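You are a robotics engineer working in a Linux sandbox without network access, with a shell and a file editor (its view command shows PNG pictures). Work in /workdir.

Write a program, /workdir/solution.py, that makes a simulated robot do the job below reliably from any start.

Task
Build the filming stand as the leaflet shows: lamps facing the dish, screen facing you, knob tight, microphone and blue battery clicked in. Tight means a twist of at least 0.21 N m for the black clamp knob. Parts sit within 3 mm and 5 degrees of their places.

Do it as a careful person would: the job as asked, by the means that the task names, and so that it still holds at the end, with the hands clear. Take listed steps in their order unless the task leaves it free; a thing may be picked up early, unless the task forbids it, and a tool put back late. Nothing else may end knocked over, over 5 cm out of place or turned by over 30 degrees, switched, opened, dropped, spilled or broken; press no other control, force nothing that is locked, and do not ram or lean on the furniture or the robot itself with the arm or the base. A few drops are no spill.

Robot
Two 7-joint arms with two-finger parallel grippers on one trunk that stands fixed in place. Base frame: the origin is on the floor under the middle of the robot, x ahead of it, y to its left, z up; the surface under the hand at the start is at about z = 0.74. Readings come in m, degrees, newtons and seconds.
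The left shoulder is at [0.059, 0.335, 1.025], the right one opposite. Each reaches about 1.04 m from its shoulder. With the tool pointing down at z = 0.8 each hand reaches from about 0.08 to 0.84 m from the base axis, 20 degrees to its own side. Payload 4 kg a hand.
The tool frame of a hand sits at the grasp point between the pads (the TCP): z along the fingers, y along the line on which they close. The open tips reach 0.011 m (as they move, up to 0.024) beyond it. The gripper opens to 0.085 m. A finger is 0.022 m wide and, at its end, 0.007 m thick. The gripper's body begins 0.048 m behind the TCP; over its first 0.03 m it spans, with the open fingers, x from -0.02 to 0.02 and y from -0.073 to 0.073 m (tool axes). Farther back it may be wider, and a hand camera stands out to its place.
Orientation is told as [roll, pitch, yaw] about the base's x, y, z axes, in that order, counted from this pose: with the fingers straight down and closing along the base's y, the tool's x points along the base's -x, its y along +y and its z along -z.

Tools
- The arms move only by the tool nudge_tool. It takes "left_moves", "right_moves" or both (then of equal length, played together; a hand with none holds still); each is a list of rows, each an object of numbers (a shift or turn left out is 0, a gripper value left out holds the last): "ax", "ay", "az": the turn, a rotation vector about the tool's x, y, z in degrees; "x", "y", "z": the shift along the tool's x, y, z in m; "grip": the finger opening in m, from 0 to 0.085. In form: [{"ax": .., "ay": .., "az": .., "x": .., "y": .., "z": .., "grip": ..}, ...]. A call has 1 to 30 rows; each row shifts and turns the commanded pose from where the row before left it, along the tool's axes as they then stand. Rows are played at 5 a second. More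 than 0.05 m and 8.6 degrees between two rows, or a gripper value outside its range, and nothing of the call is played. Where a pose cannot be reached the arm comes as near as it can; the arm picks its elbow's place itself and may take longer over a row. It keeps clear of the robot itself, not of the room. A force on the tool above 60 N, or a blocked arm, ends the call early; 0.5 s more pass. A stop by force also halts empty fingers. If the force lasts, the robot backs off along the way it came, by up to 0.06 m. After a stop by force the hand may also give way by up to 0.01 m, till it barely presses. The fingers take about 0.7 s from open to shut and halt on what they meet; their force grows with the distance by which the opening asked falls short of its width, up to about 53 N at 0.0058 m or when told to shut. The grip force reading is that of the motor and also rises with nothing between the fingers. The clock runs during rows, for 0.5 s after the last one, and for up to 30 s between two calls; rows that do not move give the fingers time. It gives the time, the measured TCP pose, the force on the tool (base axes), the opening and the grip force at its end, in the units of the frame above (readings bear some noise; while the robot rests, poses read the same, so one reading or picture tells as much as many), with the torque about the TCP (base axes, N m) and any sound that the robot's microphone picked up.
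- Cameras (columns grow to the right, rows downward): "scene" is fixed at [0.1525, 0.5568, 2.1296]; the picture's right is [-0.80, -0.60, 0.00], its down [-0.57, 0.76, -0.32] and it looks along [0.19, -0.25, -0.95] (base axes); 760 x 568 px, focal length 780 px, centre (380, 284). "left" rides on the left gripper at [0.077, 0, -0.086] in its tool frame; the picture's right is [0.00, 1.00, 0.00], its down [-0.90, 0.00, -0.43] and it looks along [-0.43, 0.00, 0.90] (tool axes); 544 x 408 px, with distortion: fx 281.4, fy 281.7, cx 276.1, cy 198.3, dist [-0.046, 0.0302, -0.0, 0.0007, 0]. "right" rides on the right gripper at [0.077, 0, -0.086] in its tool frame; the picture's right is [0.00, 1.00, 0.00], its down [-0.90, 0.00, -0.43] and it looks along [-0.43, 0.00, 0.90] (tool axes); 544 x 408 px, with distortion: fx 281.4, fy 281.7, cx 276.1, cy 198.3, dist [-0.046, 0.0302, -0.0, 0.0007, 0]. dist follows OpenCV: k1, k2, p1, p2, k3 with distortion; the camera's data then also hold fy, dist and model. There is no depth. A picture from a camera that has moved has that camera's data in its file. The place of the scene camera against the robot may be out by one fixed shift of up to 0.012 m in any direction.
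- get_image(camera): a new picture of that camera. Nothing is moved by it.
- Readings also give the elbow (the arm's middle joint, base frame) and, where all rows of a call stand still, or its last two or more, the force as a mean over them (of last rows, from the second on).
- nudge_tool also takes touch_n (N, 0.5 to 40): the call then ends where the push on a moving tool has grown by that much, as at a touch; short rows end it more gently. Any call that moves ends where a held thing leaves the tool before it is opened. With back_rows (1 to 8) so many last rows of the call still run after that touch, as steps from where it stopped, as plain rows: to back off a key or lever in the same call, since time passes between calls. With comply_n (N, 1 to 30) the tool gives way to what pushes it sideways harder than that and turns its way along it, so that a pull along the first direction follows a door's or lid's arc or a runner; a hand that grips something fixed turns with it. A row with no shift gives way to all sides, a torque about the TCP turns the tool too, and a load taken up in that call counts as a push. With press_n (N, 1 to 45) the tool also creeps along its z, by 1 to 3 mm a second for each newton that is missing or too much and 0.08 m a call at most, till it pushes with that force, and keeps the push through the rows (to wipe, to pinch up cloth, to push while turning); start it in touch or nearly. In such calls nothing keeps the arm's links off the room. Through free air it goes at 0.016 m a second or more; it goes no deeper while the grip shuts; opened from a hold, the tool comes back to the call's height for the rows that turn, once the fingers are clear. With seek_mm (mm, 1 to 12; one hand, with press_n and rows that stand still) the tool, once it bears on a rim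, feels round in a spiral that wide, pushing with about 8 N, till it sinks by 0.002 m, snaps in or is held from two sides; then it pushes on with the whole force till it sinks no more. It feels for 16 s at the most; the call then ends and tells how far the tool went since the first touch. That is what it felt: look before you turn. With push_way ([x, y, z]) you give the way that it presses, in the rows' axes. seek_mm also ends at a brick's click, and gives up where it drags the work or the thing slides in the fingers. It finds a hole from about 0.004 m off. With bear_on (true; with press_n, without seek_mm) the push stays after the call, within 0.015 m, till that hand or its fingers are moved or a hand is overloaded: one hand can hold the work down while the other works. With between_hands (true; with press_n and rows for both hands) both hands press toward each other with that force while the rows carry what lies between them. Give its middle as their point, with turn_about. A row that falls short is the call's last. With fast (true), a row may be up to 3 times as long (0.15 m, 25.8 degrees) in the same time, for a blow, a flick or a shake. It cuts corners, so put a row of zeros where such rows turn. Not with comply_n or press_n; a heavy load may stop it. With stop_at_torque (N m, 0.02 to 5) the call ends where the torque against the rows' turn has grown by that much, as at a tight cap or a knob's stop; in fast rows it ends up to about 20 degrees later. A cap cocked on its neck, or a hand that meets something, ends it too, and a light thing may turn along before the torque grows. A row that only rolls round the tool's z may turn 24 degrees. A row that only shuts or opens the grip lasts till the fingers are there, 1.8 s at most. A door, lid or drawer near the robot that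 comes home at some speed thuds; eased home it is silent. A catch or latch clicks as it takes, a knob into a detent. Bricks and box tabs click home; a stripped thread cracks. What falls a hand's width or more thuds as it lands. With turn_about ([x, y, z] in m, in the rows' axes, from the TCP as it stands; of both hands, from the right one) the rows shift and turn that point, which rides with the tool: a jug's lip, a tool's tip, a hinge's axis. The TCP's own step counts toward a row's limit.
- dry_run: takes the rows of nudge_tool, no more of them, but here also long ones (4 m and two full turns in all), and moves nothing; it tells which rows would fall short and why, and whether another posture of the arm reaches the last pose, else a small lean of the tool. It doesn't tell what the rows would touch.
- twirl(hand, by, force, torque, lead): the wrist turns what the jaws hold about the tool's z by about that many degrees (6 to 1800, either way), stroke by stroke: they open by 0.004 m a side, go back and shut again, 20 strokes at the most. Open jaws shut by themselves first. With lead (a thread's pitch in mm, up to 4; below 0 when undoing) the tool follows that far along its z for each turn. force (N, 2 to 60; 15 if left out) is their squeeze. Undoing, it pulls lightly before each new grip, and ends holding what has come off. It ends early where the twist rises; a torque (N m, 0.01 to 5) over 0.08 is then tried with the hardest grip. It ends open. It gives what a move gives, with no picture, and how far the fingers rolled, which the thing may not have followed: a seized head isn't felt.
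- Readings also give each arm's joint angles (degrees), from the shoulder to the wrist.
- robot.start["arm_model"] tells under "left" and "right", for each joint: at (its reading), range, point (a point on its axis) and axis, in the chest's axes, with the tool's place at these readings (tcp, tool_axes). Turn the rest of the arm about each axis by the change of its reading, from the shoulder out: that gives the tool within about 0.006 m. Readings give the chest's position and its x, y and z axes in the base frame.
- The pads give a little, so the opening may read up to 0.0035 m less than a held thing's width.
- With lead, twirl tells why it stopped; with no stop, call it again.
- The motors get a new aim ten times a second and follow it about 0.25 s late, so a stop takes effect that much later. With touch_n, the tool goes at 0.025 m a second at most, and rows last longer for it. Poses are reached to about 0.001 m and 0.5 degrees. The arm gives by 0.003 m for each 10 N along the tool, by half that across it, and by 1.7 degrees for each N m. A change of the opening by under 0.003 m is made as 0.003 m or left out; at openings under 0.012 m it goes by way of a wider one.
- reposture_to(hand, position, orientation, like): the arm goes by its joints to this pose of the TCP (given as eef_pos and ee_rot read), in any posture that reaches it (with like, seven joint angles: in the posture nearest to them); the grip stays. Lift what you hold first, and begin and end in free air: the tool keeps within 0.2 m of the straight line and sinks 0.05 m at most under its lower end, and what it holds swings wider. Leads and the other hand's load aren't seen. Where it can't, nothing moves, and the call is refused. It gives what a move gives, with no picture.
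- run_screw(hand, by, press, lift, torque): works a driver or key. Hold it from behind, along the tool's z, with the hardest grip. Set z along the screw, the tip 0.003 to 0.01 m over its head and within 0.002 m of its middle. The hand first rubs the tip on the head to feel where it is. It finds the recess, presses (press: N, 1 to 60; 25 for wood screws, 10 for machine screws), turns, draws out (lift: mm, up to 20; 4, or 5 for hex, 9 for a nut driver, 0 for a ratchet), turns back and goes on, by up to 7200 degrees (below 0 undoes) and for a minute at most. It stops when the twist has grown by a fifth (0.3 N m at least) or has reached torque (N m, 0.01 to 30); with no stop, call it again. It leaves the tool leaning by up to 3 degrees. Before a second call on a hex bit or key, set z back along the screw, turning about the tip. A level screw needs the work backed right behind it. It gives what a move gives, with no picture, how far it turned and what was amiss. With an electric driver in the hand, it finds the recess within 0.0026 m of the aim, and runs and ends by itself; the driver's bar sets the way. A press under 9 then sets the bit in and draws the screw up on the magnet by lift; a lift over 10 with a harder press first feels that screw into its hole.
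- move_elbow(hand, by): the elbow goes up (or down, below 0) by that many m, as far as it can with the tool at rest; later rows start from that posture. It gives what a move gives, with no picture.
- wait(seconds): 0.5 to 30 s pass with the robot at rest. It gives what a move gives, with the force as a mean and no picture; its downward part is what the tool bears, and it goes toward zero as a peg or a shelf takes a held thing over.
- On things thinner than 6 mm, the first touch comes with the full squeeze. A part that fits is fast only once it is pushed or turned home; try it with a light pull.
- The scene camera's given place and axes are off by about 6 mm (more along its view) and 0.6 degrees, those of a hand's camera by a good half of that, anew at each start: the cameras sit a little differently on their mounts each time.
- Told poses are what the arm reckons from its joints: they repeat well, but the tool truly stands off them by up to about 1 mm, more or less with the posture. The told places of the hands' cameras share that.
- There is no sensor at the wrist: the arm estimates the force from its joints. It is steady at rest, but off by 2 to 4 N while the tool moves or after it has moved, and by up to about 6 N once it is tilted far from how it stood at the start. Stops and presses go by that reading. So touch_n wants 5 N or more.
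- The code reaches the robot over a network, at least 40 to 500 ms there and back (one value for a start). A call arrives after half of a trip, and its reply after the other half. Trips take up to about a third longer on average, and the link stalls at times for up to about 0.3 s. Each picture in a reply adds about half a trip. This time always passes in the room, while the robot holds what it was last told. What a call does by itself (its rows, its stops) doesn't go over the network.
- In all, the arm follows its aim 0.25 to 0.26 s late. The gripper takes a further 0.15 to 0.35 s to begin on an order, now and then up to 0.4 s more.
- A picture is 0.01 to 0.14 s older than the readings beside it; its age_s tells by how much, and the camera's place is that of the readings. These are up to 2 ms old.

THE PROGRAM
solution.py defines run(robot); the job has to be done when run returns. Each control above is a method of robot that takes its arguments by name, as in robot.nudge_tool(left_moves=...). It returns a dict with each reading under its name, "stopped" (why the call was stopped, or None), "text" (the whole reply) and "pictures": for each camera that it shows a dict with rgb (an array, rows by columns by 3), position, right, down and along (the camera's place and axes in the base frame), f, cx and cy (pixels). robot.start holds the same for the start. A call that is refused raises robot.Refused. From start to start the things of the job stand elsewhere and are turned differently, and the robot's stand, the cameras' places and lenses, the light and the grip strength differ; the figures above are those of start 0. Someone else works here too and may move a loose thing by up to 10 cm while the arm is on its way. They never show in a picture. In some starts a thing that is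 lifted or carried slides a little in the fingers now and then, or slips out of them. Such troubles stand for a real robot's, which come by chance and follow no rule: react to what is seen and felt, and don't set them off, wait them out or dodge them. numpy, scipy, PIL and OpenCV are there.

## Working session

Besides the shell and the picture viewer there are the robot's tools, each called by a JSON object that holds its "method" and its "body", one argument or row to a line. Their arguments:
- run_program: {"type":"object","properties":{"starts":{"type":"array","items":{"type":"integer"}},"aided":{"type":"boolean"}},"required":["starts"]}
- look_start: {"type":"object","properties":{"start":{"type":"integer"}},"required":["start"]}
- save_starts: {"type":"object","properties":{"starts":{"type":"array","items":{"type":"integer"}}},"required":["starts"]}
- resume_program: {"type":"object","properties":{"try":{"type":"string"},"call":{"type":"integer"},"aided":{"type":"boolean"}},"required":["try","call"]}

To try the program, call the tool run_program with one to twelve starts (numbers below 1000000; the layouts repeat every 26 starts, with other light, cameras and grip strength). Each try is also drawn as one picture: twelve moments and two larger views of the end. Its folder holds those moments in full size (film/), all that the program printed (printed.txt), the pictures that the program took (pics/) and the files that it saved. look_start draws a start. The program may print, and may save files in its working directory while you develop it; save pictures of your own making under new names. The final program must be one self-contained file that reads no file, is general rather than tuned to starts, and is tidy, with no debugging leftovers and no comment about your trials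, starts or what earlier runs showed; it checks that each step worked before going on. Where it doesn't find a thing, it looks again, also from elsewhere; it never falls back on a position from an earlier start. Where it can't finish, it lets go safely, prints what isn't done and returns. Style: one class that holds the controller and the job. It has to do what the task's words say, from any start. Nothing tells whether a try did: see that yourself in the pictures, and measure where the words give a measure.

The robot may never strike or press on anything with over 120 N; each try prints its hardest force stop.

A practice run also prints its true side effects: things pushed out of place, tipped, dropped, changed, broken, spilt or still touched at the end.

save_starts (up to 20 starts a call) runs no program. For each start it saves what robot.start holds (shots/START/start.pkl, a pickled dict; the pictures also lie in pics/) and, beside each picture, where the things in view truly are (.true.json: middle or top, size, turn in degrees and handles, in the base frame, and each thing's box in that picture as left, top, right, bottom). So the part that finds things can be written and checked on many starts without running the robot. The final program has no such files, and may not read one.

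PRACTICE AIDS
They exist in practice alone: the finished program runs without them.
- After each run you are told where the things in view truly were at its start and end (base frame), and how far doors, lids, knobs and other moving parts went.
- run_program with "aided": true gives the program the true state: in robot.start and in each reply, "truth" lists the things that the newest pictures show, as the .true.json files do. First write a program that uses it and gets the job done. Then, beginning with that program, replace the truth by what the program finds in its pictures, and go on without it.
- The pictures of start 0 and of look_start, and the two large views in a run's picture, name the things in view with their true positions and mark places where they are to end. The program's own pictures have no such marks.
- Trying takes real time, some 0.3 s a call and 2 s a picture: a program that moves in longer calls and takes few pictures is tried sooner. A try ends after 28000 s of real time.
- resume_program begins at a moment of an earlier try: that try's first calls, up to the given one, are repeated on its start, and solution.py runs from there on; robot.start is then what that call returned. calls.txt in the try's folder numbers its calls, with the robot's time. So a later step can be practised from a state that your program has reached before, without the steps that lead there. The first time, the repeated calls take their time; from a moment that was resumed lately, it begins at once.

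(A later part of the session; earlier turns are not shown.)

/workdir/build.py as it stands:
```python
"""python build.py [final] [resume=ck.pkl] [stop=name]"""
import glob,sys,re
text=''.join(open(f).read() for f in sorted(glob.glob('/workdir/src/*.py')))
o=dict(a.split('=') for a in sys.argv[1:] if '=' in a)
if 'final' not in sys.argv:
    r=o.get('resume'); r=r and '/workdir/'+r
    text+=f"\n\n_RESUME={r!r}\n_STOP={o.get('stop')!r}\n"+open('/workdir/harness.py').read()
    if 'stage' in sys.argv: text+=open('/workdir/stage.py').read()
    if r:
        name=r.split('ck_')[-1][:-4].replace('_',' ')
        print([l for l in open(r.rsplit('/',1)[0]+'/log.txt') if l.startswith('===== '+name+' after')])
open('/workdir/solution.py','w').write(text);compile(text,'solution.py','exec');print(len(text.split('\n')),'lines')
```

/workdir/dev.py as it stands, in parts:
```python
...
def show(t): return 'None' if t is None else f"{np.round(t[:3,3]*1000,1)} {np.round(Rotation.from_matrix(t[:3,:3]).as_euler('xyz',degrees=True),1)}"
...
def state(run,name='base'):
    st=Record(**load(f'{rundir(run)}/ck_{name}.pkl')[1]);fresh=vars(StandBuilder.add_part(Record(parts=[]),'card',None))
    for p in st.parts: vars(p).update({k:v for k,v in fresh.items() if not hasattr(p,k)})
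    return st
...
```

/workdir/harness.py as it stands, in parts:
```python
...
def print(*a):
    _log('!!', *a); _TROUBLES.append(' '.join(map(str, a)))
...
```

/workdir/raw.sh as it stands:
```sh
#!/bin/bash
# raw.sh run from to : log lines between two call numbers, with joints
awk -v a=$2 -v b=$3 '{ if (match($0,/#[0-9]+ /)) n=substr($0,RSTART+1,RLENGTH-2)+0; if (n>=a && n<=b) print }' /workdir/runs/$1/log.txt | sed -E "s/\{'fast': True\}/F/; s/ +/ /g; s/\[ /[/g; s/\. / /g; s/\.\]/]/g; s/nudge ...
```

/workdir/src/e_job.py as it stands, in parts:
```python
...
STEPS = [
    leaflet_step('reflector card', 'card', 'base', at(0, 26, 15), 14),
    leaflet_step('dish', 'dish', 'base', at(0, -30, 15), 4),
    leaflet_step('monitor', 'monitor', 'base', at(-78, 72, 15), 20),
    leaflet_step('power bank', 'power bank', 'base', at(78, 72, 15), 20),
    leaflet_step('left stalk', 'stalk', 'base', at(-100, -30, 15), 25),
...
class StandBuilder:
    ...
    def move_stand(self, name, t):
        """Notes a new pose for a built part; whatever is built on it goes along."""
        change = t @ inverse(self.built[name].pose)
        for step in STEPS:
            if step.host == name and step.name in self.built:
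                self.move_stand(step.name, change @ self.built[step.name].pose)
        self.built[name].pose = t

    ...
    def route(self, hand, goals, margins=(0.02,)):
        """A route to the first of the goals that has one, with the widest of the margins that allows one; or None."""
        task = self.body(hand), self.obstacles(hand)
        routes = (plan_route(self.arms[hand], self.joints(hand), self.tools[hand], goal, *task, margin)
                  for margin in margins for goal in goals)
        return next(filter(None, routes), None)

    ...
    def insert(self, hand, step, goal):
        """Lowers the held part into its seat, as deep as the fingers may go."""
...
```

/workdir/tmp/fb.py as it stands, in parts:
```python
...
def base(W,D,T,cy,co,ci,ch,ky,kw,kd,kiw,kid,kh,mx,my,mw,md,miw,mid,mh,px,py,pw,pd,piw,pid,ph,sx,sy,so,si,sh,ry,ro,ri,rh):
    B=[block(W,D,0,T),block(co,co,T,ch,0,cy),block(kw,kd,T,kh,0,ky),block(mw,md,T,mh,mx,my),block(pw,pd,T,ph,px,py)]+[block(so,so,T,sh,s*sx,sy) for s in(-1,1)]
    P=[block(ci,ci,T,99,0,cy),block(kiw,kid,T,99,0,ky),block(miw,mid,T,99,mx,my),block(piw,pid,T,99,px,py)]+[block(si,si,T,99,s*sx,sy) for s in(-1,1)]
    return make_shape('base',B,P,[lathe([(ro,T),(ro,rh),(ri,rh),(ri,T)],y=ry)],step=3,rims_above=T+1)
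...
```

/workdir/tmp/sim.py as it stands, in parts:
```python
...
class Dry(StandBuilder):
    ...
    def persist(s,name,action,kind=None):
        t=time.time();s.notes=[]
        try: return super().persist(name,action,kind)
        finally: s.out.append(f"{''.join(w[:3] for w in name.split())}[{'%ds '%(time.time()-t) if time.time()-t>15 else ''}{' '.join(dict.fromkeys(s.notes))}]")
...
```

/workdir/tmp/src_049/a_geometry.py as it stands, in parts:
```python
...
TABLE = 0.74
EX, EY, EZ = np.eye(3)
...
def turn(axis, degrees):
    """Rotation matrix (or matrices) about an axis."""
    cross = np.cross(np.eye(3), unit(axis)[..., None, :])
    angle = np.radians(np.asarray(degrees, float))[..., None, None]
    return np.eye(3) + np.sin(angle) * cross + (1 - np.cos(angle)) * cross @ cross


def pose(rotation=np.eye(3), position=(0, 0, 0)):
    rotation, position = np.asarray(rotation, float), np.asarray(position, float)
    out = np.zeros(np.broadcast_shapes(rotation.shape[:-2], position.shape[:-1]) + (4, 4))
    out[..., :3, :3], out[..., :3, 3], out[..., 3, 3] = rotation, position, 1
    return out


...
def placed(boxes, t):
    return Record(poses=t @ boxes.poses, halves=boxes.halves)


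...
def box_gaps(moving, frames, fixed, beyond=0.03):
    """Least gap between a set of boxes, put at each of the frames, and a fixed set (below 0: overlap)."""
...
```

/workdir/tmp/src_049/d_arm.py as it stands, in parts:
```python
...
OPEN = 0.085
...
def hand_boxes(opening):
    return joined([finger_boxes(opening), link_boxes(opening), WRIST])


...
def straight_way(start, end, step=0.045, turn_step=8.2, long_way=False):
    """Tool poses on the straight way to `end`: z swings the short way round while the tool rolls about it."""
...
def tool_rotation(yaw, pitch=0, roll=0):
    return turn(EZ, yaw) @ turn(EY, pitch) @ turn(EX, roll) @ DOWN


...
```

View /workdir/tmp/m.png

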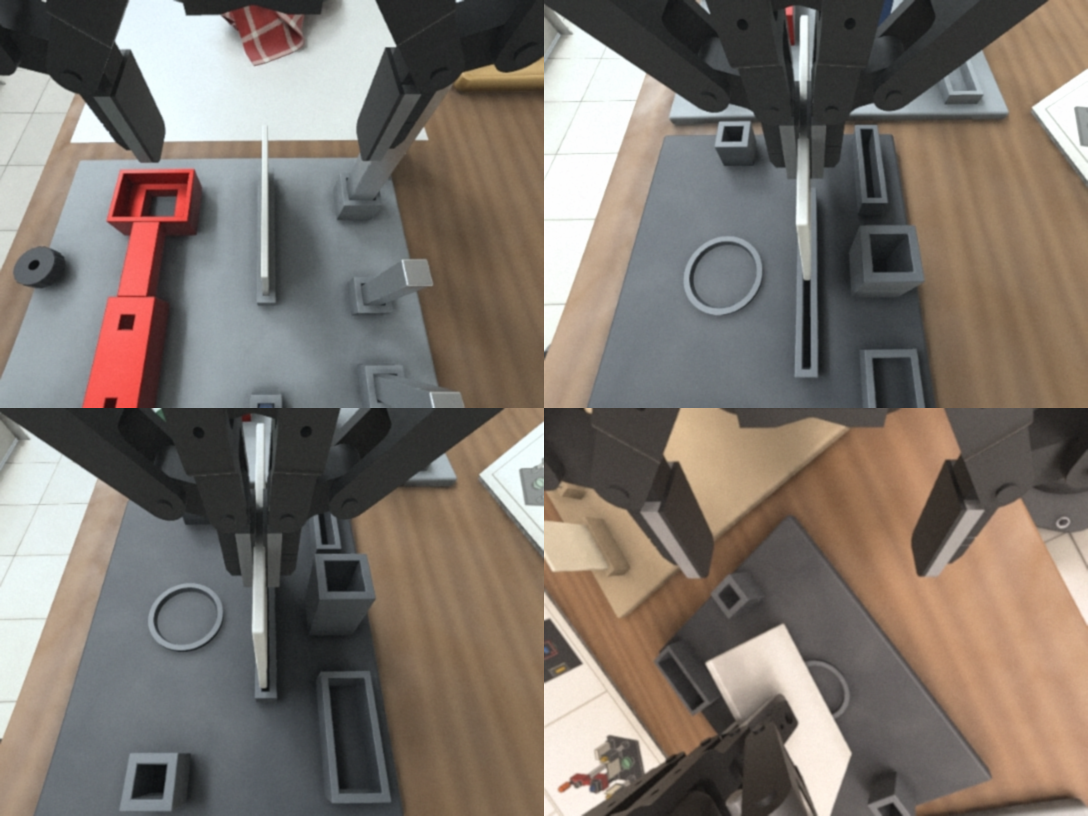

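{"method": "resume_program", "body": {
  "try": "049_start206",
  "call": 103
}}

```text
start 206: the program ran to its end; ended at 295 s after 59 calls; force stops 0; side effects: none; picture: runs/051_start206/film.png
truly, at the start (base frame, m): camera stand base middle [0.584, 0.131, 0.772], turned -95.0 degrees; small tasting dish middle [0.473, 0.34, 0.763], turned -90.0 degrees; white reflector card middle [0.618, 0.515, 0.79], turned -90.0 degrees; blue monitor middle [0.618, 0.36, 0.807], turned -90.0 degrees; white power bank middle [0.741, 0.598, 0.792], turned 56.0 degrees; square column middle [0.698, 0.545, 0.843], turned -90.0 degrees; red boom middle [0.523, 0.473, 0.766], turned -180.0 degrees; small black camera middle [0.695, -0.317, 0.773], turned -158.0 degrees; orange windshield middle [0.509, -0.313, 0.768], turned 16.0 degrees; grey lamp head middle [0.414, -0.035, 0.773], turned 161.0 degrees; yellow lamp battery middle [0.734, -0.106, 0.77], turned -141.0 degrees; lamp diffuser middle [0.696, -0.075, 0.781], turned -89.0 degrees; lamp stalk middle [0.698, 0.4, 0.795], turned -90.0 degrees; grey lamp head middle [0.476, -0.156, 0.775], turned 57.0 degrees; yellow lamp battery middle [0.451, -0.283, 0.77], turned 171.0 degrees; lamp diffuser middle [0.697, -0.165, 0.781], turned -89.0 degrees
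truly, at the end (base frame, m): camera stand base middle [0.525, 0.133, 0.772], turned -91.0 degrees; small tasting dish middle [0.495, 0.134, 0.768], turned -146.0 degrees; white reflector card middle [0.549, 0.133, 0.795], turned -91.0 degrees; blue monitor middle [0.618, 0.36, 0.807], turned -90.0 degrees; white power bank middle [0.741, 0.598, 0.792], turned 56.0 degrees; square column middle [0.698, 0.545, 0.843], turned -90.0 degrees; red boom middle [0.523, 0.473, 0.766], turned 180.0 degrees; small black camera middle [0.695, -0.317, 0.773], turned -158.0 degrees; orange windshield middle [0.509, -0.313, 0.768], turned 16.0 degrees; lamp stalk middle [0.698, 0.46, 0.795], turned -90.0 degrees; grey lamp head middle [0.414, -0.035, 0.773], turned 161.0 degrees; yellow lamp battery middle [0.734, -0.106, 0.77], turned -141.0 degrees; lamp diffuser middle [0.696, -0.075, 0.781], turned -89.0 degrees; lamp stalk middle [0.698, 0.4, 0.795], turned -90.0 degrees; grey lamp head middle [0.476, -0.156, 0.775], turned 57.0 degrees; yellow lamp battery middle [0.451, -0.283, 0.77], turned 171.0 degrees

troubles=0 calls=162 t=294 real=100 cpu=7
```

```bash
cd /workdir && for r in 050 051; do W=140 ./raw.sh ${r}_start206 104 119 | grep "#"; echo; done; cat > tmp/pb2.py <<'E'
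import sys; sys.path.insert(0,'/workdir')
from sim import *
import warnings; warnings.filterwarnings('ignore')
b=Dry(state('049_start206','reflector_card'));b.out=[]
T=pose(tool_rotation(-105,35,25),(.4767,.0578,.8519));base=b.built['base']
r=b.route('right',[T]);P=np.concatenate([straight_way(a,c,.005,2,f) for a,c,f in r.legs])
print('hand-base gap on the way',box_gaps(hand_boxes(OPEN),P,placed(base.shape.hull,base.pose),0.2).min())
b.move_stand('base',pose(turn(EZ,-80),(.589,.144,TABLE)));base.doubtful=True
print(b.persist('reflector card',functools.partial(b.fit_part,STEPS[0]),STEPS[0]),b.out,show(base.pose))
E
cd tmp; python pb2.py
```

```text
 #104 l n=11 F p=[617.2 504.8 899.6] r=[0 -0 90] F=[-0.5 0.4 0.4] w=85.3 g=0 q=[-18 44 -1 68 1 68 107] 
 #106 l n=3 p=[618.2 505.1 897.4] r=[-0 -0 90] F=[-0.8 0.4 -0.3] w=25.9 g=0 q=[-18 44 -1 68 1 67 107] 
 #107 l n=19 {t8} p=[618.2 505.5 823.6] r=[0 -0 90] F=[0.3 0 0.9] w=25.9 g=0 q=[-18 49 -2 73 2 58 107] 
#108 l n=2 p=[618.1 505.5 823.5] r=[0 -0 90] F=[0 0 0.9] w=4.0 g=45 q=[-18 49 -2 73 2 58 107] 
#109 l n=4 p=[618.1 505.5 832 ] r=[0 -0 90] F=[1.2 0.7 -0.8] w=4.0 g=45 q=[-18 49 -2 72 2 59 107] 
#110 l n=3 p=[617.9 505.3 853.6] r=[0 -0 90] F=[-1.1 0.6 -0.3] w=4.0 g=44 q=[-18 47 -2 71 2 62 107] 
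 #111 l n=18 p=[552.6 168.8 858.6] r=[0 0 89] F=[-1 1.4 -0.1] w=4.0 g=45 q=[15 39 -4 87 3 54 70] 
 #113 l n=4 p=[551.7 122.8 858.2] r=[0 -0 89] F=[0.2 1.3 -0.1] w=4.0 g=45 q=[20 41 -4 83 3 56 66] 
 #114 l n=3 {t8} p=[550.3 123.5 848.2] r=[0 -0 89] F=[-0.7 0.3 0.8] w=4.0 g=45 q=[20 42 -4 84 4 55 66] 
 #116 r n=2 p=[410 -398.9 1070.1] r=[-0 -0 -90] F=[0.8 1.3 1.7] w=85.3 g=0 q=[-14 7 -4 95 1 79 101] 
 #117 r n=10 F p=[476.7 57.8 851.9] r=[25 35 -105] F=[2.4 -1.6 0.4] w=85.3 g=0 q=[54 35 9 122 -8 -19 28] 
 #119 r n=10 F p=[408.2 -398.3 1071 ] r=[0 -0 -90] F=[2 -0.1 1 ] w=85.3 g=0 q=[-17 6 -7 95 1 78 100] 

 #104 l n=11 F p=[617.3 505.2 899.4] r=[0 -0 90] F=[-0.1 0.4 0.6] w=85.3 g=0 q=[-18 44 -1 68 1 68 107] 
 #106 l n=3 p=[617.4 505.3 898.8] r=[0 0 90] F=[-0.2 0 0.9] w=25.9 g=0 q=[-18 44 -1 68 1 68 107] 
 #107 l n=19 {t8} p=[617.5 505.1 822.1] r=[-0 0 90] F=[0.5 0.3 0.9] w=25.9 g=0 q=[-18 49 -2 74 1 57 107] 
#108 l n=2 p=[617.5 505.5 822.1] r=[-0 -0 90] F=[0.7 0.5 0.2] w=4.0 g=45 q=[-18 49 -1 74 1 57 107] 
#109 l n=4 p=[617.4 505.4 830.7] r=[-0 -0 90] F=[0.5 0.3 -1.2] w=4.0 g=45 q=[-18 48 -2 73 2 58 106] 
#110 l n=3 p=[618 505.6 852.2] r=[-0 -0 90] F=[-0.5 -1.1 1 ] w=4.0 g=40 q=[-18 47 -2 72 2 61 106] 
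 #111 l n=18 p=[552.6 165.8 864.3] r=[0 -0 89] F=[-2.3 -0.4 14.7] w=4.0 g=45 q=[17 39 -3 86 3 55 70] 
 #113 l n=4 p=[550.9 125.4 856.8] r=[0 -0 89] F=[0.3 1.7 2.4] w=4.0 g=45 q=[21 41 -3 84 3 56 66] 
 #114 l n=2 p=[550.7 122.4 864.1] r=[-0 0 89] F=[-0.5 0.4 0.4] w=4.0 g=45 q=[21 40 -3 84 2 56 66] 
 #115 l n=5 {t8} p=[550.9 122.4 856.6] r=[-0 -0 89] F=[0.7 0.2 1.8] w=4.0 g=45 q=[21 41 -3 84 3 55 66] STOP stopped in row 5 (left hand): to
 #116 l n=2 p=[551.3 122.8 861.8] r=[-0 0 89] F=[0.3 1.2 0.2] w=4.0 g=45 q=[21 40 -4 84 3 56 66] 
 #118 r n=2 p=[410.1 -399 1070.1] r=[-0 -0 -90] F=[1.1 1 1.3] w=85.3 g=0 q=[-14 7 -4 95 0 78 101] 
 #119 r n=10 F p=[474.5 58.1 850.9] r=[25 35 -105] F=[2.2 -2.4 1.1] w=85.3 g=0 q=[54 35 10 122 -9 -18 28] 

hand-base gap on the way 0.05352003902247597
True ['refcar[to [519. 132. 740.] [  0.   0. -90.] REPOSTURE l0 x31]'] [519. 132. 740.] [  0.   0. -90.]
```

```bash
cd /workdir && python build.py final && awk 'length>120' solution.py | wc -l; python -m pyflakes solution.py 2>&1 | head; python - <<'E'
import ast,re,collections
s=open('/workdir/solution.py').read();t=ast.parse(s)
names=[n.name for n in ast.walk(t) if isinstance(n,(ast.FunctionDef,ast.ClassDef))]
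names+=[x.id for n in t.body if isinstance(n,ast.Assign) for y in n.targets for x in ast.walk(y) if isinstance(x,ast.Name)]
print('unused',[n for n in set(names) if len(re.findall(r'\b'+n+r'\b',s))<2])
print('classes',[n.name for n in ast.walk(t) if isinstance(n,ast.ClassDef)])
for f in ast.walk(t):
    if isinstance(f,ast.FunctionDef):
        st={x.id for x in ast.walk(f) if isinstance(x,ast.Name) and isinstance(x.ctx,ast.Store)}|{a.arg for a in f.args.args}
        ld={x.id for x in ast.walk(f) if isinstance(x,ast.Name) and isinstance(x.ctx,ast.Load)}
        if st-ld-{'_','self'}: print(f.name,st-ld-{'_','self'})
print(re.findall(r'.*\b(?:open\(|pickle|truth|trial|debug|imwrite|TODO).*',s))
print([l.strip() for l in s.split('\n') if 'print(' in l])
E
head -30 solution.py; cp solution.py tmp/solution_final_052.py; cp -r src tmp/src_052
```

```text
2983 lines
0
python3.13: No module named pyflakes
unused ['__init__']
classes ['StandBuilder']
[]
['print(trouble)', "print(f'{name}: {trouble}')", 'print(trouble)', "print('Not done: ' + ', '.join(undone) if undone else 'The filming stand is built.')"]
"""Builds the filming stand of the leaflet with two arms and their hand cameras.

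Every part has a small solid model.  The models are fitted to the edges and colours in the
pictures, grasps are planned against them, and each part is looked at again before it is
taken, while it is held and after it has been put in its place.
"""
import functools
import itertools
from types import SimpleNamespace as Record

import cv2
import numpy as np
from scipy.spatial.transform import Rotation

MM = 0.001
TABLE = 0.74
EX, EY, EZ = np.eye(3)


# ---------------------------------------------------------------------------------------------
# Poses are 4 x 4 matrices in metres; angles are in degrees unless a name says otherwise.
# ---------------------------------------------------------------------------------------------

def unit(v):
    v = np.asarray(v, float)
    return v / np.maximum(np.linalg.norm(v, axis=-1, keepdims=True), 1e-12)


def turn(axis, degrees):
    """Rotation matrix (or matrices) about an axis."""
```

{"method": "run_program", "body": {
  "starts": [207,208,209,210,212,213,214,216,218,220,222,224]
}}

```text
start 207: the program ran to its end; ended at 1497 s after 656 calls; force stops 0; side effects: none; picture: runs/052_start207/film.png
truly, at the start (base frame, m): camera stand base middle [0.618, 0.08, 0.772], turned -90.0 degrees; small tasting dish middle [0.442, 0.253, 0.763], turned 161.0 degrees; white reflector card middle [0.614, 0.462, 0.79], turned -90.0 degrees; blue monitor middle [0.615, 0.307, 0.807], turned -90.0 degrees; white power bank middle [0.662, 0.303, 0.792], turned -97.0 degrees; square column middle [0.694, 0.492, 0.843], turned -90.0 degrees; red boom middle [0.52, 0.419, 0.766], turned -180.0 degrees; small black camera middle [0.636, -0.197, 0.774], turned 18.0 degrees; orange windshield middle [0.577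, -0.081, 0.768], turned 74.0 degrees; lamp stalk middle [0.695, 0.407, 0.795], turned -90.0 degrees; grey lamp head middle [0.395, -0.336, 0.765], turned -84.0 degrees; yellow lamp battery middle [0.511, -0.167, 0.77], turned -79.0 degrees; lamp diffuser middle [0.69, -0.132, 0.781], turned -90.0 degrees; lamp stalk middle [0.695, 0.347, 0.795], turned -90.0 degrees; grey lamp head middle [0.427, -0.259, 0.775], turned -16.0 degrees; yellow lamp battery middle [0.729, -0.125, 0.77], turned 64.0 degrees
truly, at the end (base frame, m): camera stand base middle [0.52, 0.076, 0.772], turned -90.0 degrees; small tasting dish middle [0.49, 0.076, 0.768], turned -126.0 degrees; white reflector card middle [0.548, 0.076, 0.795], turned -90.0 degrees; blue monitor middle [0.592, 0.153, 0.812], turned -90.0 degrees; white power bank middle [0.591, -0.003, 0.797], turned -90.0 degrees; square column middle [0.589, 0.075, 0.848], turned -90.0 degrees; red boom middle [0.556, 0.075, 0.917], turned -90.0 degrees; small black camera middle [0.488, 0.074, 0.929], turned 90.0 degrees; orange windshield middle [0.635, 0.074, 0.973], turned 117.0 degrees; lamp stalk middle [0.489, -0.024, 0.8], turned -90.0 degrees; grey lamp head middle [0.489, -0.021, 0.85], turned -180.0 degrees; yellow lamp battery middle [0.491, 0.177, 0.873], turned 179.0 degrees; lamp diffuser middle [0.489, -0.009, 0.86], turned 0.0 degrees; grey lamp head middle [0.49, 0.172, 0.85], turned -1.0 degrees; yellow lamp battery middle [0.489, -0.026, 0.873], turned -180.0 degrees; lamp diffuser middle [0.491, 0.16, 0.86], turned 179.0 degrees
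blue battery: the blue battery did not click
The filming stand is built.

start 208: the program ran to its end; ended at 1201 s after 557 calls; force stops 0; side effects: none; picture: runs/052_start208/film.png
truly, at the start (base frame, m): camera stand base middle [0.539, 0.179, 0.772], turned -85.0 degrees; small tasting dish middle [0.326, 0.38, 0.763], turned 42.0 degrees; white reflector card middle [0.518, 0.565, 0.79], turned -90.0 degrees; blue monitor middle [0.518, 0.41, 0.807], turned -90.0 degrees; white power bank middle [0.468, 0.447, 0.792], turned -9.0 degrees; square column middle [0.598, 0.595, 0.843], turned -90.0 degrees; red boom middle [0.45, 0.584, 0.766], turned -11.0 degrees; small black camera middle [0.302, -0.002, 0.766], turned -9.0 degrees; orange windshield middle [0.494, -0.28, 0.768], turned -95.0 degrees; lamp stalk middle [0.598, 0.51, 0.795], turned -90.0 degrees; grey lamp head middle [0.561, -0.084, 0.775], turned -90.0 degrees; yellow lamp battery middle [0.567, -0.165, 0.77], turned -153.0 degrees; lamp diffuser middle [0.603, -0.034, 0.781], turned -91.0 degrees; lamp stalk middle [0.598, 0.45, 0.795], turned -90.0 degrees; grey lamp head middle [0.419, -0.046, 0.775], turned -97.0 degrees; yellow lamp battery middle [0.455, -0.187, 0.77], turned -116.0 degrees
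truly, at the end (base frame, m): camera stand base middle [0.539, 0.179, 0.772], turned -85.0 degrees; small tasting dish middle [0.509, 0.176, 0.768], turned -82.0 degrees; white reflector card middle [0.563, 0.181, 0.795], turned -85.0 degrees; blue monitor middle [0.603, 0.263, 0.812], turned -85.0 degrees; white power bank middle [0.618, 0.108, 0.797], turned -85.0 degrees; square column middle [0.608, 0.185, 0.848], turned -85.0 degrees; red boom middle [0.575, 0.181, 0.917], turned -85.0 degrees; small black camera middle [0.508, 0.175, 0.929], turned -85.0 degrees; orange windshield middle [0.653, 0.188, 0.973], turned 32.0 degrees; lamp stalk middle [0.518, 0.077, 0.8], turned -85.0 degrees; grey lamp head middle [0.518, 0.08, 0.85], turned -175.0 degrees; yellow lamp battery middle [0.519, 0.075, 0.873], turned -175.0 degrees; lamp diffuser middle [0.502, 0.26, 0.86], turned -175.0 degrees; grey lamp head middle [0.501, 0.273, 0.85], turned 5.0 degrees; yellow lamp battery middle [0.501, 0.277, 0.873], turned -175.0 degrees; lamp diffuser middle [0.517, 0.093, 0.86], turned -175.0 degrees
The filming stand is built.

start 209: the program ran to its end; ended at 1641 s after 740 calls; force stops 0; side effects: none; picture: runs/052_start209/film.png
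truly, at the start (base frame, m): camera stand base middle [0.433, 0.077, 0.772], turned 7.0 degrees; small tasting dish middle [0.347, 0.257, 0.763], turned 82.0 degrees; white reflector card middle [0.519, 0.468, 0.79], turned -94.0 degrees; blue monitor middle [0.508, 0.314, 0.807], turned -94.0 degrees; white power bank middle [0.681, 0.346, 0.75], turned 89.0 degrees; square column middle [0.6, 0.493, 0.843], turned -94.0 degrees; red boom middle [0.437, 0.429, 0.766], turned -175.0 degrees; small black camera middle [0.442, -0.183, 0.773], turned 171.0 degrees; orange windshield middle [0.504, -0.41, 0.762], turned 34.0 degrees; lamp stalk middle [0.595, 0.408, 0.795], turned -94.0 degrees; grey lamp head middle [0.33, -0.17, 0.775], turned -5.0 degrees; yellow lamp battery middle [0.479, -0.048, 0.746], turned 1.0 degrees; lamp diffuser middle [0.593, -0.13, 0.781], turned -90.0 degrees; lamp stalk middle [0.591, 0.348, 0.795], turned -94.0 degrees; grey lamp head middle [0.364, -0.23, 0.775], turned 162.0 degrees; yellow lamp battery middle [0.62, -0.193, 0.77], turned -105.0 degrees
truly, at the end (base frame, m): camera stand base middle [0.472, 0.102, 0.772], turned -90.0 degrees; small tasting dish middle [0.442, 0.102, 0.768], turned -4.0 degrees; white reflector card middle [0.497, 0.102, 0.795], turned -90.0 degrees; blue monitor middle [0.544, 0.18, 0.812], turned -90.0 degrees; white power bank middle [0.545, 0.024, 0.797], turned -90.0 degrees; square column middle [0.542, 0.103, 0.848], turned -90.0 degrees; red boom middle [0.508, 0.103, 0.917], turned -90.0 degrees; small black camera middle [0.44, 0.104, 0.929], turned 90.0 degrees; orange windshield middle [0.587, 0.104, 0.973], turned -56.0 degrees; grey lamp head middle [0.442, 0.198, 0.85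], turned 1.0 degrees; yellow lamp battery middle [0.443, -0.001, 0.873], turned -1.0 degrees; lamp diffuser middle [0.442, 0.186, 0.86], turned 1.0 degrees; lamp stalk middle [0.442, 0.201, 0.8], turned -90.0 degrees; grey lamp head middle [0.443, 0.005, 0.85], turned -180.0 degrees; yellow lamp battery middle [0.442, 0.203, 0.873], turned -179.0 degrees; lamp diffuser middle [0.443, 0.017, 0.86], turned 0.0 degrees
windshield: there is no way for the right hand
blue battery: the blue battery did not click
The filming stand is built.

start 210: the program ran to its end; ended at 1372 s after 655 calls; force stops 0; side effects: none; picture: runs/052_start210/film.png
truly, at the start (base frame, m): camera stand base middle [0.534, 0.136, 0.772], turned -92.0 degrees; small tasting dish middle [0.341, 0.271, 0.76], turned -114.0 degrees; white reflector card middle [0.518, 0.515, 0.79], turned -90.0 degrees; blue monitor middle [0.518, 0.36, 0.807], turned -90.0 degrees; white power bank middle [0.659, 0.484, 0.782], turned 83.0 degrees; square column middle [0.598, 0.545, 0.843], turned -90.0 degrees; red boom middle [0.392, 0.523, 0.766], turned -61.0 degrees; small black camera middle [0.331, -0.105, 0.773], turned -5.0 degrees; orange windshield middle [0.396, -0.091, 0.768], turned 22.0 degrees; lamp stalk middle [0.598, 0.46, 0.795], turned -90.0 degrees; grey lamp head middle [0.432, -0.364, 0.771], turned -34.0 degrees; lamp diffuser middle [0.593, -0.08, 0.781], turned -90.0 degrees; lamp stalk middle [0.598, 0.4, 0.795], turned -90.0 degrees; grey lamp head middle [0.665, -0.221, 0.771], turned 160.0 degrees; yellow lamp battery middle [0.627, -0.125, 0.77], turned 122.0 degrees; lamp diffuser middle [0.593, -0.17, 0.781], turned -90.0 degrees
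truly, at the end (base frame, m): camera stand base middle [0.534, 0.136, 0.772], turned -92.0 degrees; small tasting dish middle [0.504, 0.137, 0.768], turned -39.0 degrees; white reflector card middle [0.562, 0.136, 0.795], turned -92.0 degrees; blue monitor middle [0.608, 0.212, 0.812], turned -92.0 degrees; white power bank middle [0.603, 0.056, 0.797], turned 88.0 degrees; square column middle [0.603, 0.134, 0.848], turned -92.0 degrees; red boom middle [0.57, 0.136, 0.917], turned -92.0 degrees; small black camera middle [0.503, 0.138, 0.929], turned 88.0 degrees; orange windshield middle [0.649, 0.133, 0.973], turned 31.0 degrees; grey lamp head middle [0.501, 0.041, 0.85], turned 177.0 degrees; yellow lamp battery middle [0.507, 0.238, 0.873], turned -2.0 degrees; lamp diffuser middle [0.506, 0.221, 0.86], turned -1.0 degrees; lamp stalk middle [0.507, 0.237, 0.8], turned -92.0 degrees; grey lamp head middle [0.507, 0.234, 0.85], turned -2.0 degrees; yellow lamp battery middle [0.501, 0.036, 0.873], turned -3.0 degrees; lamp diffuser middle [0.501, 0.053, 0.86], turned -3.0 degrees
left lamp: the head slipped out of the right hand
blue battery: the blue battery did not click
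The filming stand is built.

start 212: the program ran to its end; ended at 1333 s after 606 calls; force stops 0; side effects: none; picture: runs/052_start212/film.png
truly, at the start (base frame, m): camera stand base middle [0.472, 0.0, 0.772], turned 2.0 degrees; small tasting dish middle [0.509, 0.181, 0.763], turned -3.0 degrees; white reflector card middle [0.568, 0.365, 0.79], turned -90.0 degrees; blue monitor middle [0.568, 0.21, 0.807], turned -90.0 degrees; white power bank middle [0.648, 0.175, 0.792], turned -90.0 degrees; square column middle [0.648, 0.395, 0.843], turned -90.0 degrees; red boom middle [0.667, 0.486, 0.756], turned -88.0 degrees; small black camera middle [0.613, -0.485, 0.773], turned -93.0 degrees; orange windshield middle [0.434, -0.378, 0.768], turned 104.0 degrees; lamp stalk middle [0.648, 0.31, 0.795], turned -90.0 degrees; grey lamp head middle [0.404, -0.221, 0.775], turned 32.0 degrees; yellow lamp battery middle [0.683, -0.34, 0.77], turned -163.0 degrees; lamp diffuser middle [0.639, -0.245, 0.781], turned -93.0 degrees; lamp stalk middle [0.648, 0.25, 0.795], turned -90.0 degrees; grey lamp head middle [0.451, -0.518, 0.77], turned -11.0 degrees; yellow lamp battery middle [0.407, -0.292, 0.77], turned 119.0 degrees
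truly, at the end (base frame, m): camera stand base middle [0.471, -0.023, 0.772], turned -90.0 degrees; small tasting dish middle [0.441, -0.024, 0.768], turned -49.0 degrees; white reflector card middle [0.497, -0.023, 0.795], turned -90.0 degrees; blue monitor middle [0.542, 0.055, 0.812], turned -90.0 degrees; white power bank middle [0.543, -0.101, 0.797], turned -90.0 degrees; square column middle [0.54, -0.023, 0.848], turned -90.0 degrees; red boom middle [0.507, -0.023, 0.917], turned -90.0 degrees; small black camera middle [0.44, -0.023, 0.929], turned -90.0 degrees; orange windshield middle [0.586, -0.023, 0.973], turned 149.0 degrees; grey lamp head middle [0.442, -0.12, 0.85], turned -180.0 degrees; yellow lamp battery middle [0.441, 0.079, 0.873], turned 0.0 degrees; lamp diffuser middle [0.441, 0.061, 0.86], turned 180.0 degrees; grey lamp head middle [0.441, 0.073, 0.85], turned 0.0 degrees; yellow lamp battery middle [0.442, -0.125, 0.873], turned 0.0 degrees; lamp diffuser middle [0.442, -0.108, 0.86], turned -180.0 degrees; black clamp knob middle [0.539, -0.024, 0.943], turned 52.0 degrees
boom: the boom slipped out of the left hand
The filming stand is built.

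start 213: the program ran to its end; ended at 1556 s after 774 calls; force stops 0; side effects: none; picture: runs/052_start213/film.png
truly, at the start (base frame, m): camera stand base middle [0.572, 0.072, 0.772], turned -92.0 degrees; small tasting dish middle [0.458, 0.259, 0.763], turned 65.0 degrees; white reflector card middle [0.568, 0.465, 0.79], turned -90.0 degrees; blue monitor middle [0.568, 0.31, 0.807], turned -90.0 degrees; white power bank middle [0.648, 0.275, 0.792], turned -90.0 degrees; square column middle [0.648, 0.495, 0.843], turned -90.0 degrees; red boom middle [0.466, 0.42, 0.766], turned -23.0 degrees; small black camera middle [0.352, -0.414, 0.766], turned -158.0 degrees; orange windshield middle [0.651, -0.288, 0.768], turned 170.0 degrees; lamp stalk middle [0.648, 0.41, 0.795], turned -90.0 degrees; grey lamp head middle [0.396, -0.127, 0.775], turned -179.0 degrees; yellow lamp battery middle [0.496, -0.428, 0.755], turned -95.0 degrees; lamp diffuser middle [0.636, -0.133, 0.781], turned -89.0 degrees; lamp stalk middle [0.648, 0.35, 0.795], turned -90.0 degrees; grey lamp head middle [0.582, -0.364, 0.775], turned -118.0 degrees; yellow lamp battery middle [0.593, -0.236, 0.77], turned -44.0 degrees
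truly, at the end (base frame, m): camera stand base middle [0.524, 0.075, 0.772], turned -90.0 degrees; small tasting dish middle [0.495, 0.075, 0.768], turned 139.0 degrees; white reflector card middle [0.551, 0.075, 0.795], turned -90.0 degrees; blue monitor middle [0.596, 0.153, 0.812], turned -90.0 degrees; white power bank middle [0.595, -0.004, 0.797], turned -90.0 degrees; square column middle [0.593, 0.075, 0.848], turned -90.0 degrees; red boom middle [0.56, 0.076, 0.917], turned -91.0 degrees; small black camera middle [0.493, 0.077, 0.929], turned 89.0 degrees; orange windshield middle [0.639, 0.075, 0.973], turned 134.0 degrees; lamp stalk middle [0.493, -0.025, 0.8], turned -91.0 degrees; grey lamp head middle [0.495, 0.171, 0.85], turned 0.0 degrees; yellow lamp battery middle [0.493, -0.026, 0.873], turned 179.0 degrees; lamp diffuser middle [0.494, -0.009, 0.86], turned -1.0 degrees; grey lamp head middle [0.494, -0.022, 0.85], turned 179.0 degrees; yellow lamp battery middle [0.494, 0.176, 0.873], turned -180.0 degrees; lamp diffuser middle [0.495, 0.159, 0.86], turned 180.0 degrees
reflector card: the base is not where it was
right lamp battery: the right hand did not arrive: it fell short
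the right hand did not arrive: it fell short
blue battery: the blue battery did not click
The filming stand is built.

start 214: the program ran to its end; ended at 1349 s after 619 calls; force stops 0; side effects: none; picture: runs/052_start214/film.png
truly, at the start (base frame, m): camera stand base middle [0.682, 0.036, 0.772], turned -90.0 degrees; small tasting dish middle [0.587, 0.213, 0.763], turned -3.0 degrees; white reflector card middle [0.668, 0.415, 0.79], turned -90.0 degrees; blue monitor middle [0.668, 0.26, 0.807], turned -90.0 degrees; white power bank middle [0.789, 0.294, 0.792], turned -70.0 degrees; square column middle [0.748, 0.445, 0.843], turned -90.0 degrees; red boom middle [0.598, 0.425, 0.766], turned 178.0 degrees; small black camera middle [0.643, -0.438, 0.773], turned 116.0 degrees; orange windshield middle [0.61, -0.166, 0.768], turned -59.0 degrees; lamp stalk middle [0.748, 0.36, 0.795], turned -90.0 degrees; grey lamp head middle [0.479, -0.174, 0.775], turned -97.0 degrees; yellow lamp battery middle [0.543, -0.132, 0.77], turned 74.0 degrees; lamp diffuser middle [0.739, -0.182, 0.781], turned -89.0 degrees; lamp stalk middle [0.748, 0.3, 0.795], turned -90.0 degrees; grey lamp head middle [0.616, -0.314, 0.775], turned -154.0 degrees; yellow lamp battery middle [0.507, -0.346, 0.77], turned -20.0 degrees
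truly, at the end (base frame, m): camera stand base middle [0.554, 0.032, 0.772], turned -91.0 degrees; small tasting dish middle [0.525, 0.033, 0.768], turned -71.0 degrees; white reflector card middle [0.582, 0.032, 0.795], turned -91.0 degrees; blue monitor middle [0.627, 0.109, 0.812], turned -91.0 degrees; white power bank middle [0.625, -0.046, 0.797], turned -91.0 degrees; square column middle [0.624, 0.031, 0.848], turned -91.0 degrees; red boom middle [0.591, 0.031, 0.917], turned -91.0 degrees; small black camera middle [0.524, 0.033, 0.929], turned 89.0 degrees; orange windshield middle [0.67, 0.029, 0.973], turned -84.0 degrees; grey lamp head middle [0.526, 0.13, 0.85], turned -1.0 degrees; yellow lamp battery middle [0.523, -0.069, 0.873], turned -2.0 degrees; lamp diffuser middle [0.523, -0.052, 0.86], turned -1.0 degrees; grey lamp head middle [0.523, -0.064, 0.85], turned 179.0 degrees; yellow lamp battery middle [0.526, 0.135, 0.873], turned -1.0 degrees; lamp diffuser middle [0.525, 0.117, 0.86], turned 179.0 degrees; black clamp knob middle [0.623, 0.031, 0.943], turned -75.0 degrees
left lamp: the head is not as it was
The filming stand is built.

start 216: the program ran to its end; ended at 1644 s after 731 calls; force stops 0; side effects: none; picture: runs/052_start216/film.png
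truly, at the start (base frame, m): camera stand base middle [0.567, -0.02, 0.772], turned -95.0 degrees; small tasting dish middle [0.424, 0.214, 0.763], turned 165.0 degrees; white reflector card middle [0.61, 0.365, 0.79], turned -91.0 degrees; blue monitor middle [0.608, 0.21, 0.807], turned -91.0 degrees; white power bank middle [0.751, 0.259, 0.782], turned 94.0 degrees; square column middle [0.69, 0.394, 0.843], turned -91.0 degrees; red boom middle [0.514, 0.323, 0.766], turned 179.0 degrees; small black camera middle [0.528, -0.333, 0.773], turned -75.0 degrees; orange windshield middle [0.641, -0.403, 0.768], turned -107.0 degrees; lamp stalk middle [0.689, 0.309, 0.795], turned -91.0 degrees; grey lamp head middle [0.562, -0.205, 0.775], turned 176.0 degrees; yellow lamp battery middle [0.417, -0.155, 0.76], turned 71.0 degrees; lamp diffuser middle [0.693, -0.23, 0.781], turned -90.0 degrees; lamp stalk middle [0.688, 0.249, 0.795], turned -91.0 degrees; grey lamp head middle [0.615, -0.528, 0.758], turned -13.0 degrees; yellow lamp battery middle [0.72, -0.533, 0.746], turned 170.0 degrees
truly, at the end (base frame, m): camera stand base middle [0.526, -0.01, 0.772], turned -91.0 degrees; small tasting dish middle [0.496, -0.01, 0.768], turned -121.0 degrees; white reflector card middle [0.552, -0.01, 0.795], turned -91.0 degrees; blue monitor middle [0.599, 0.066, 0.812], turned -91.0 degrees; white power bank middle [0.597, -0.09, 0.797], turned 89.0 degrees; square column middle [0.595, -0.011, 0.848], turned -91.0 degrees; red boom middle [0.562, -0.011, 0.917], turned -91.0 degrees; small black camera middle [0.494, -0.01, 0.929], turned -91.0 degrees; orange windshield middle [0.641, -0.012, 0.973], turned 23.0 degrees; lamp stalk middle [0.495, -0.11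, 0.8], turned -91.0 degrees; grey lamp head middle [0.498, 0.087, 0.85], turned -1.0 degrees; yellow lamp battery middle [0.498, 0.092, 0.873], turned -1.0 degrees; lamp diffuser middle [0.497, 0.074, 0.86], turned -1.0 degrees; grey lamp head middle [0.495, -0.107, 0.85], turned 178.0 degrees; yellow lamp battery middle [0.495, -0.112, 0.873], turned -2.0 degrees; lamp diffuser middle [0.495, -0.095, 0.86], turned -2.0 degrees
right lamp: the head does not go into its seat
blue battery: the blue battery did not click
The filming stand is built.

start 218: the program ran to its end; ended at 1372 s after 575 calls; force stops 0; side effects: none; picture: runs/052_start218/film.png
truly, at the start (base frame, m): camera stand base middle [0.505, -0.007, 0.772], turned 171.0 degrees; small tasting dish middle [0.423, 0.19, 0.763], turned -90.0 degrees; white reflector card middle [0.568, 0.365, 0.79], turned -90.0 degrees; blue monitor middle [0.568, 0.21, 0.807], turned -90.0 degrees; white power bank middle [0.498, 0.178, 0.792], turned 0.0 degrees; square column middle [0.648, 0.395, 0.843], turned -90.0 degrees; red boom middle [0.473, 0.323, 0.766], turned -180.0 degrees; small black camera middle [0.43, -0.307, 0.773], turned -147.0 degrees; orange windshield middle [0.622, -0.493, 0.768], turned 72.0 degrees; lamp stalk middle [0.648, 0.31, 0.795], turned -90.0 degrees; grey lamp head middle [0.724, -0.29, 0.771], turned 35.0 degrees; yellow lamp battery middle [0.444, -0.477, 0.77], turned 57.0 degrees; lamp diffuser middle [0.655, -0.243, 0.781], turned -92.0 degrees; lamp stalk middle [0.648, 0.25, 0.795], turned -90.0 degrees; grey lamp head middle [0.552, -0.278, 0.775], turned -19.0 degrees; yellow lamp battery middle [0.468, -0.19, 0.77], turned -17.0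 degrees
truly, at the end (base frame, m): camera stand base middle [0.504, -0.024, 0.772], turned -90.0 degrees; small tasting dish middle [0.474, -0.024, 0.768], turned -87.0 degrees; white reflector card middle [0.53, -0.024, 0.795], turned -90.0 degrees; blue monitor middle [0.575, 0.054, 0.812], turned -90.0 degrees; white power bank middle [0.576, -0.102, 0.797], turned -90.0 degrees; square column middle [0.573, -0.024, 0.848], turned -90.0 degrees; red boom middle [0.54, -0.024, 0.917], turned -90.0 degrees; small black camera middle [0.472, -0.023, 0.929], turned -90.0 degrees; orange windshield middle [0.618, -0.025, 0.973], turned 102.0 degrees; grey lamp head middle [0.473, -0.12, 0.85], turned 180.0 degrees; yellow lamp battery middle [0.473, 0.079, 0.873], turned -180.0 degrees; lamp diffuser middle [0.473, -0.108, 0.86], turned 180.0 degrees; grey lamp head middle [0.474, 0.073, 0.85], turned 0.0 degrees; yellow lamp battery middle [0.473, -0.125, 0.873], turned 179.0 degrees; lamp diffuser middle [0.474, 0.061, 0.86], turned -180.0 degrees; black clamp knob middle [0.572, -0.024, 0.943], turned -18.0 degrees
The filming stand is built.

start 220: the program ran to its end; ended at 1284 s after 580 calls; force stops 0; side effects: none; picture: runs/052_start220/film.png
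truly, at the start (base frame, m): camera stand base middle [0.55, 0.031, 0.772], turned -88.0 degrees; small tasting dish middle [0.373, 0.168, 0.759], turned 24.0 degrees; white reflector card middle [0.568, 0.415, 0.79], turned -90.0 degrees; blue monitor middle [0.568, 0.26, 0.807], turned -90.0 degrees; white power bank middle [0.473, 0.221, 0.792], turned 86.0 degrees; square column middle [0.648, 0.445, 0.843], turned -90.0 degrees; red boom middle [0.492, 0.359, 0.766], turned -7.0 degrees; small black camera middle [0.492, -0.284, 0.773], turned 124.0 degrees; orange windshield middle [0.575, -0.482, 0.756], turned 16.0 degrees; lamp stalk middle [0.648, 0.36, 0.795], turned -90.0 degrees; grey lamp head middle [0.725, -0.389, 0.758], turned -74.0 degrees; yellow lamp battery middle [0.588, -0.2, 0.77], turned 104.0 degrees; lamp diffuser middle [0.643, -0.18, 0.781], turned -90.0 degrees; lamp stalk middle [0.648, 0.3, 0.795], turned -90.0 degrees; grey lamp head middle [0.355, -0.099, 0.765], turned -116.0 degrees; yellow lamp battery middle [0.397, -0.227, 0.77], turned -38.0 degrees
truly, at the end (base frame, m): camera stand base middle [0.545, 0.014, 0.772], turned -82.0 degrees; small tasting dish middle [0.515, 0.011, 0.768], turned -39.0 degrees; white reflector card middle [0.57, 0.018, 0.795], turned -82.0 degrees; blue monitor middle [0.605, 0.102, 0.812], turned -82.0 degrees; white power bank middle [0.627, -0.053, 0.797], turned 98.0 degrees; square column middle [0.614, 0.023, 0.848], turned -82.0 degrees; red boom middle [0.581, 0.018, 0.917], turned -82.0 degrees; small black camera middle [0.513, 0.008, 0.929], turned 98.0 degrees; orange windshield middle [0.659, 0.029, 0.973], turned 111.0 degrees; grey lamp head middle [0.529, -0.087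, 0.85], turned -172.0 degrees; yellow lamp battery middle [0.501, 0.111, 0.873], turned -171.0 degrees; lamp diffuser middle [0.527, -0.074, 0.86], turned -172.0 degrees; grey lamp head middle [0.502, 0.106, 0.85], turned 9.0 degrees; yellow lamp battery middle [0.53, -0.092, 0.873], turned -172.0 degrees; lamp diffuser middle [0.504, 0.093, 0.86], turned -171.0 degrees; black clamp knob middle [0.613, 0.023, 0.943], turned 32.0 degrees
column: the column has turned in the left hand
the left hand did not arrive: it fell short
the column slipped out of the left hand
The filming stand is built.

start 222: the program ran to its end; ended at 1376 s after 609 calls; force stops 0; side effects: none; picture: runs/052_start222/film.png
truly, at the start (base frame, m): camera stand base middle [0.592, 0.133, 0.772], turned -173.0 degrees; small tasting dish middle [0.406, 0.316, 0.759], turned 13.0 degrees; white reflector card middle [0.607, 0.509, 0.79], turned -88.0 degrees; blue monitor middle [0.614, 0.354, 0.807], turned -88.0 degrees; white power bank middle [0.529, 0.298, 0.792], turned -87.0 degrees; square column middle [0.686, 0.542, 0.843], turned -88.0 degrees; red boom middle [0.477, 0.473, 0.766], turned -94.0 degrees; small black camera middle [0.463, -0.063, 0.773], turned -88.0 degrees; orange windshield middle [0.553, -0.207, 0.768], turned 144.0 degrees; lamp stalk middle [0.689, 0.457, 0.795], turned -88.0 degrees; grey lamp head middle [0.52, -0.124, 0.775], turned -91.0 degrees; yellow lamp battery middle [0.779, -0.065, 0.746], turned 92.0 degrees; lamp diffuser middle [0.693, -0.08, 0.781], turned -90.0 degrees; lamp stalk middle [0.692, 0.397, 0.795], turned -88.0 degrees; grey lamp head middle [0.465, -0.362, 0.771], turned 132.0 degrees; yellow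 lamp battery middle [0.456, -0.18, 0.77], turned -13.0 degrees
truly, at the end (base frame, m): camera stand base middle [0.522, 0.126, 0.772], turned -90.0 degrees; small tasting dish middle [0.492, 0.125, 0.768], turned -109.0 degrees; white reflector card middle [0.548, 0.126, 0.795], turned -90.0 degrees; blue monitor middle [0.594, 0.204, 0.812], turned -90.0 degrees; white power bank middle [0.594, 0.048, 0.797], turned -90.0 degrees; square column middle [0.592, 0.126, 0.848], turned -90.0 degrees; red boom middle [0.558, 0.126, 0.917], turned -90.0 degrees; small black camera middle [0.49, 0.125, 0.929], turned -90.0 degrees; orange windshield middle [0.637, 0.125, 0.973], turned 110.0 degrees; grey lamp head middle [0.493, 0.223, 0.85], turned 0.0 degrees; yellow lamp battery middle [0.492, 0.024, 0.873], turned 0.0 degrees; lamp diffuser middle [0.493, 0.041, 0.86], turned 179.0 degrees; grey lamp head middle [0.492, 0.029, 0.85], turned 179.0 degrees; yellow lamp battery middle [0.493, 0.227, 0.873], turned 0.0 degrees; lamp diffuser middle [0.493, 0.21, 0.86], turned -180.0 degrees; black clamp knob middle [0.591, 0.125, 0.943], turned 143.0 degrees
The filming stand is built.

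start 224: the program ran to its end; ended at 1267 s after 609 calls; force stops 0; side effects: none; picture: runs/052_start224/film.png
truly, at the start (base frame, m): camera stand base middle [0.477, 0.117, 0.772], turned -4.0 degrees; small tasting dish middle [0.449, 0.292, 0.763], turned -19.0 degrees; white reflector card middle [0.51, 0.485, 0.79], turned -91.0 degrees; blue monitor middle [0.507, 0.33, 0.807], turned -91.0 degrees; white power bank middle [0.587, 0.293, 0.792], turned -91.0 degrees; square column middle [0.59, 0.513, 0.843], turned -91.0 degrees; red boom middle [0.414, 0.444, 0.766], turned 179.0 degrees; small black camera middle [0.529, -0.33, 0.773], turned 111.0 degrees; orange windshield middle [0.42, -0.36, 0.758], turned 82.0 degrees; lamp stalk middle [0.589, 0.428, 0.795], turned -91.0 degrees; grey lamp head middle [0.356, -0.103, 0.775], turned -13.0 degrees; yellow lamp battery middle [0.34, -0.042, 0.77], turned -161.0 degrees; lamp diffuser middle [0.593, -0.08, 0.781], turned -90.0 degrees; lamp stalk middle [0.588, 0.368, 0.795], turned -91.0 degrees; grey lamp head middle [0.361, -0.251, 0.775], turned 30.0 degrees; yellow lamp battery middle [0.351, -0.317, 0.77], turned 101.0 degrees
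truly, at the end (base frame, m): camera stand base middle [0.476, 0.117, 0.772], turned -90.0 degrees; small tasting dish middle [0.446, 0.118, 0.768], turned -70.0 degrees; white reflector card middle [0.501, 0.117, 0.795], turned -91.0 degrees; blue monitor middle [0.549, 0.195, 0.812], turned -90.0 degrees; white power bank middle [0.548, 0.039, 0.797], turned -90.0 degrees; square column middle [0.546, 0.117, 0.848], turned -90.0 degrees; red boom middle [0.513, 0.117, 0.917], turned -90.0 degrees; small black camera middle [0.445, 0.117, 0.929], turned 89.0 degrees; orange windshield middle [0.591, 0.115, 0.973], turned 20.0 degrees; lamp stalk middle [0.447, 0.217, 0.8], turned -91.0 degrees; grey lamp head middle [0.448, 0.214, 0.85], turned -1.0 degrees; yellow lamp battery middle [0.448, 0.219, 0.873], turned -1.0 degrees; lamp diffuser middle [0.448, 0.202, 0.86], turned -1.0 degrees; lamp stalk middle [0.446, 0.018, 0.8], turned -91.0 degrees; grey lamp head middle [0.446, 0.021, 0.85], turned 178.0 degrees; yellow lamp battery middle [0.445, 0.016, 0.873], turned 178.0 degrees
dish: the dish is not as it was
The filming stand is built.
```

```bash
cd /workdir && cmp solution.py tmp/solution_final_052.py && echo same && wc -l solution.py && ls runs | tail -15 && ls runs/052_start220 && cat runs/052_start220/printed.txt
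```

```text
same
2982 solution.py
049_start73
050_start206
051_start206
052_start207
052_start208
052_start209
052_start210
052_start212
052_start213
052_start214
052_start216
052_start218
052_start220
052_start222
052_start224
calls.txt
film
film.png
pics
printed.txt
solution.py
column: the column has turned in the left hand
the left hand did not arrive: it fell short
the column slipped out of the left hand
The filming stand is built.
```

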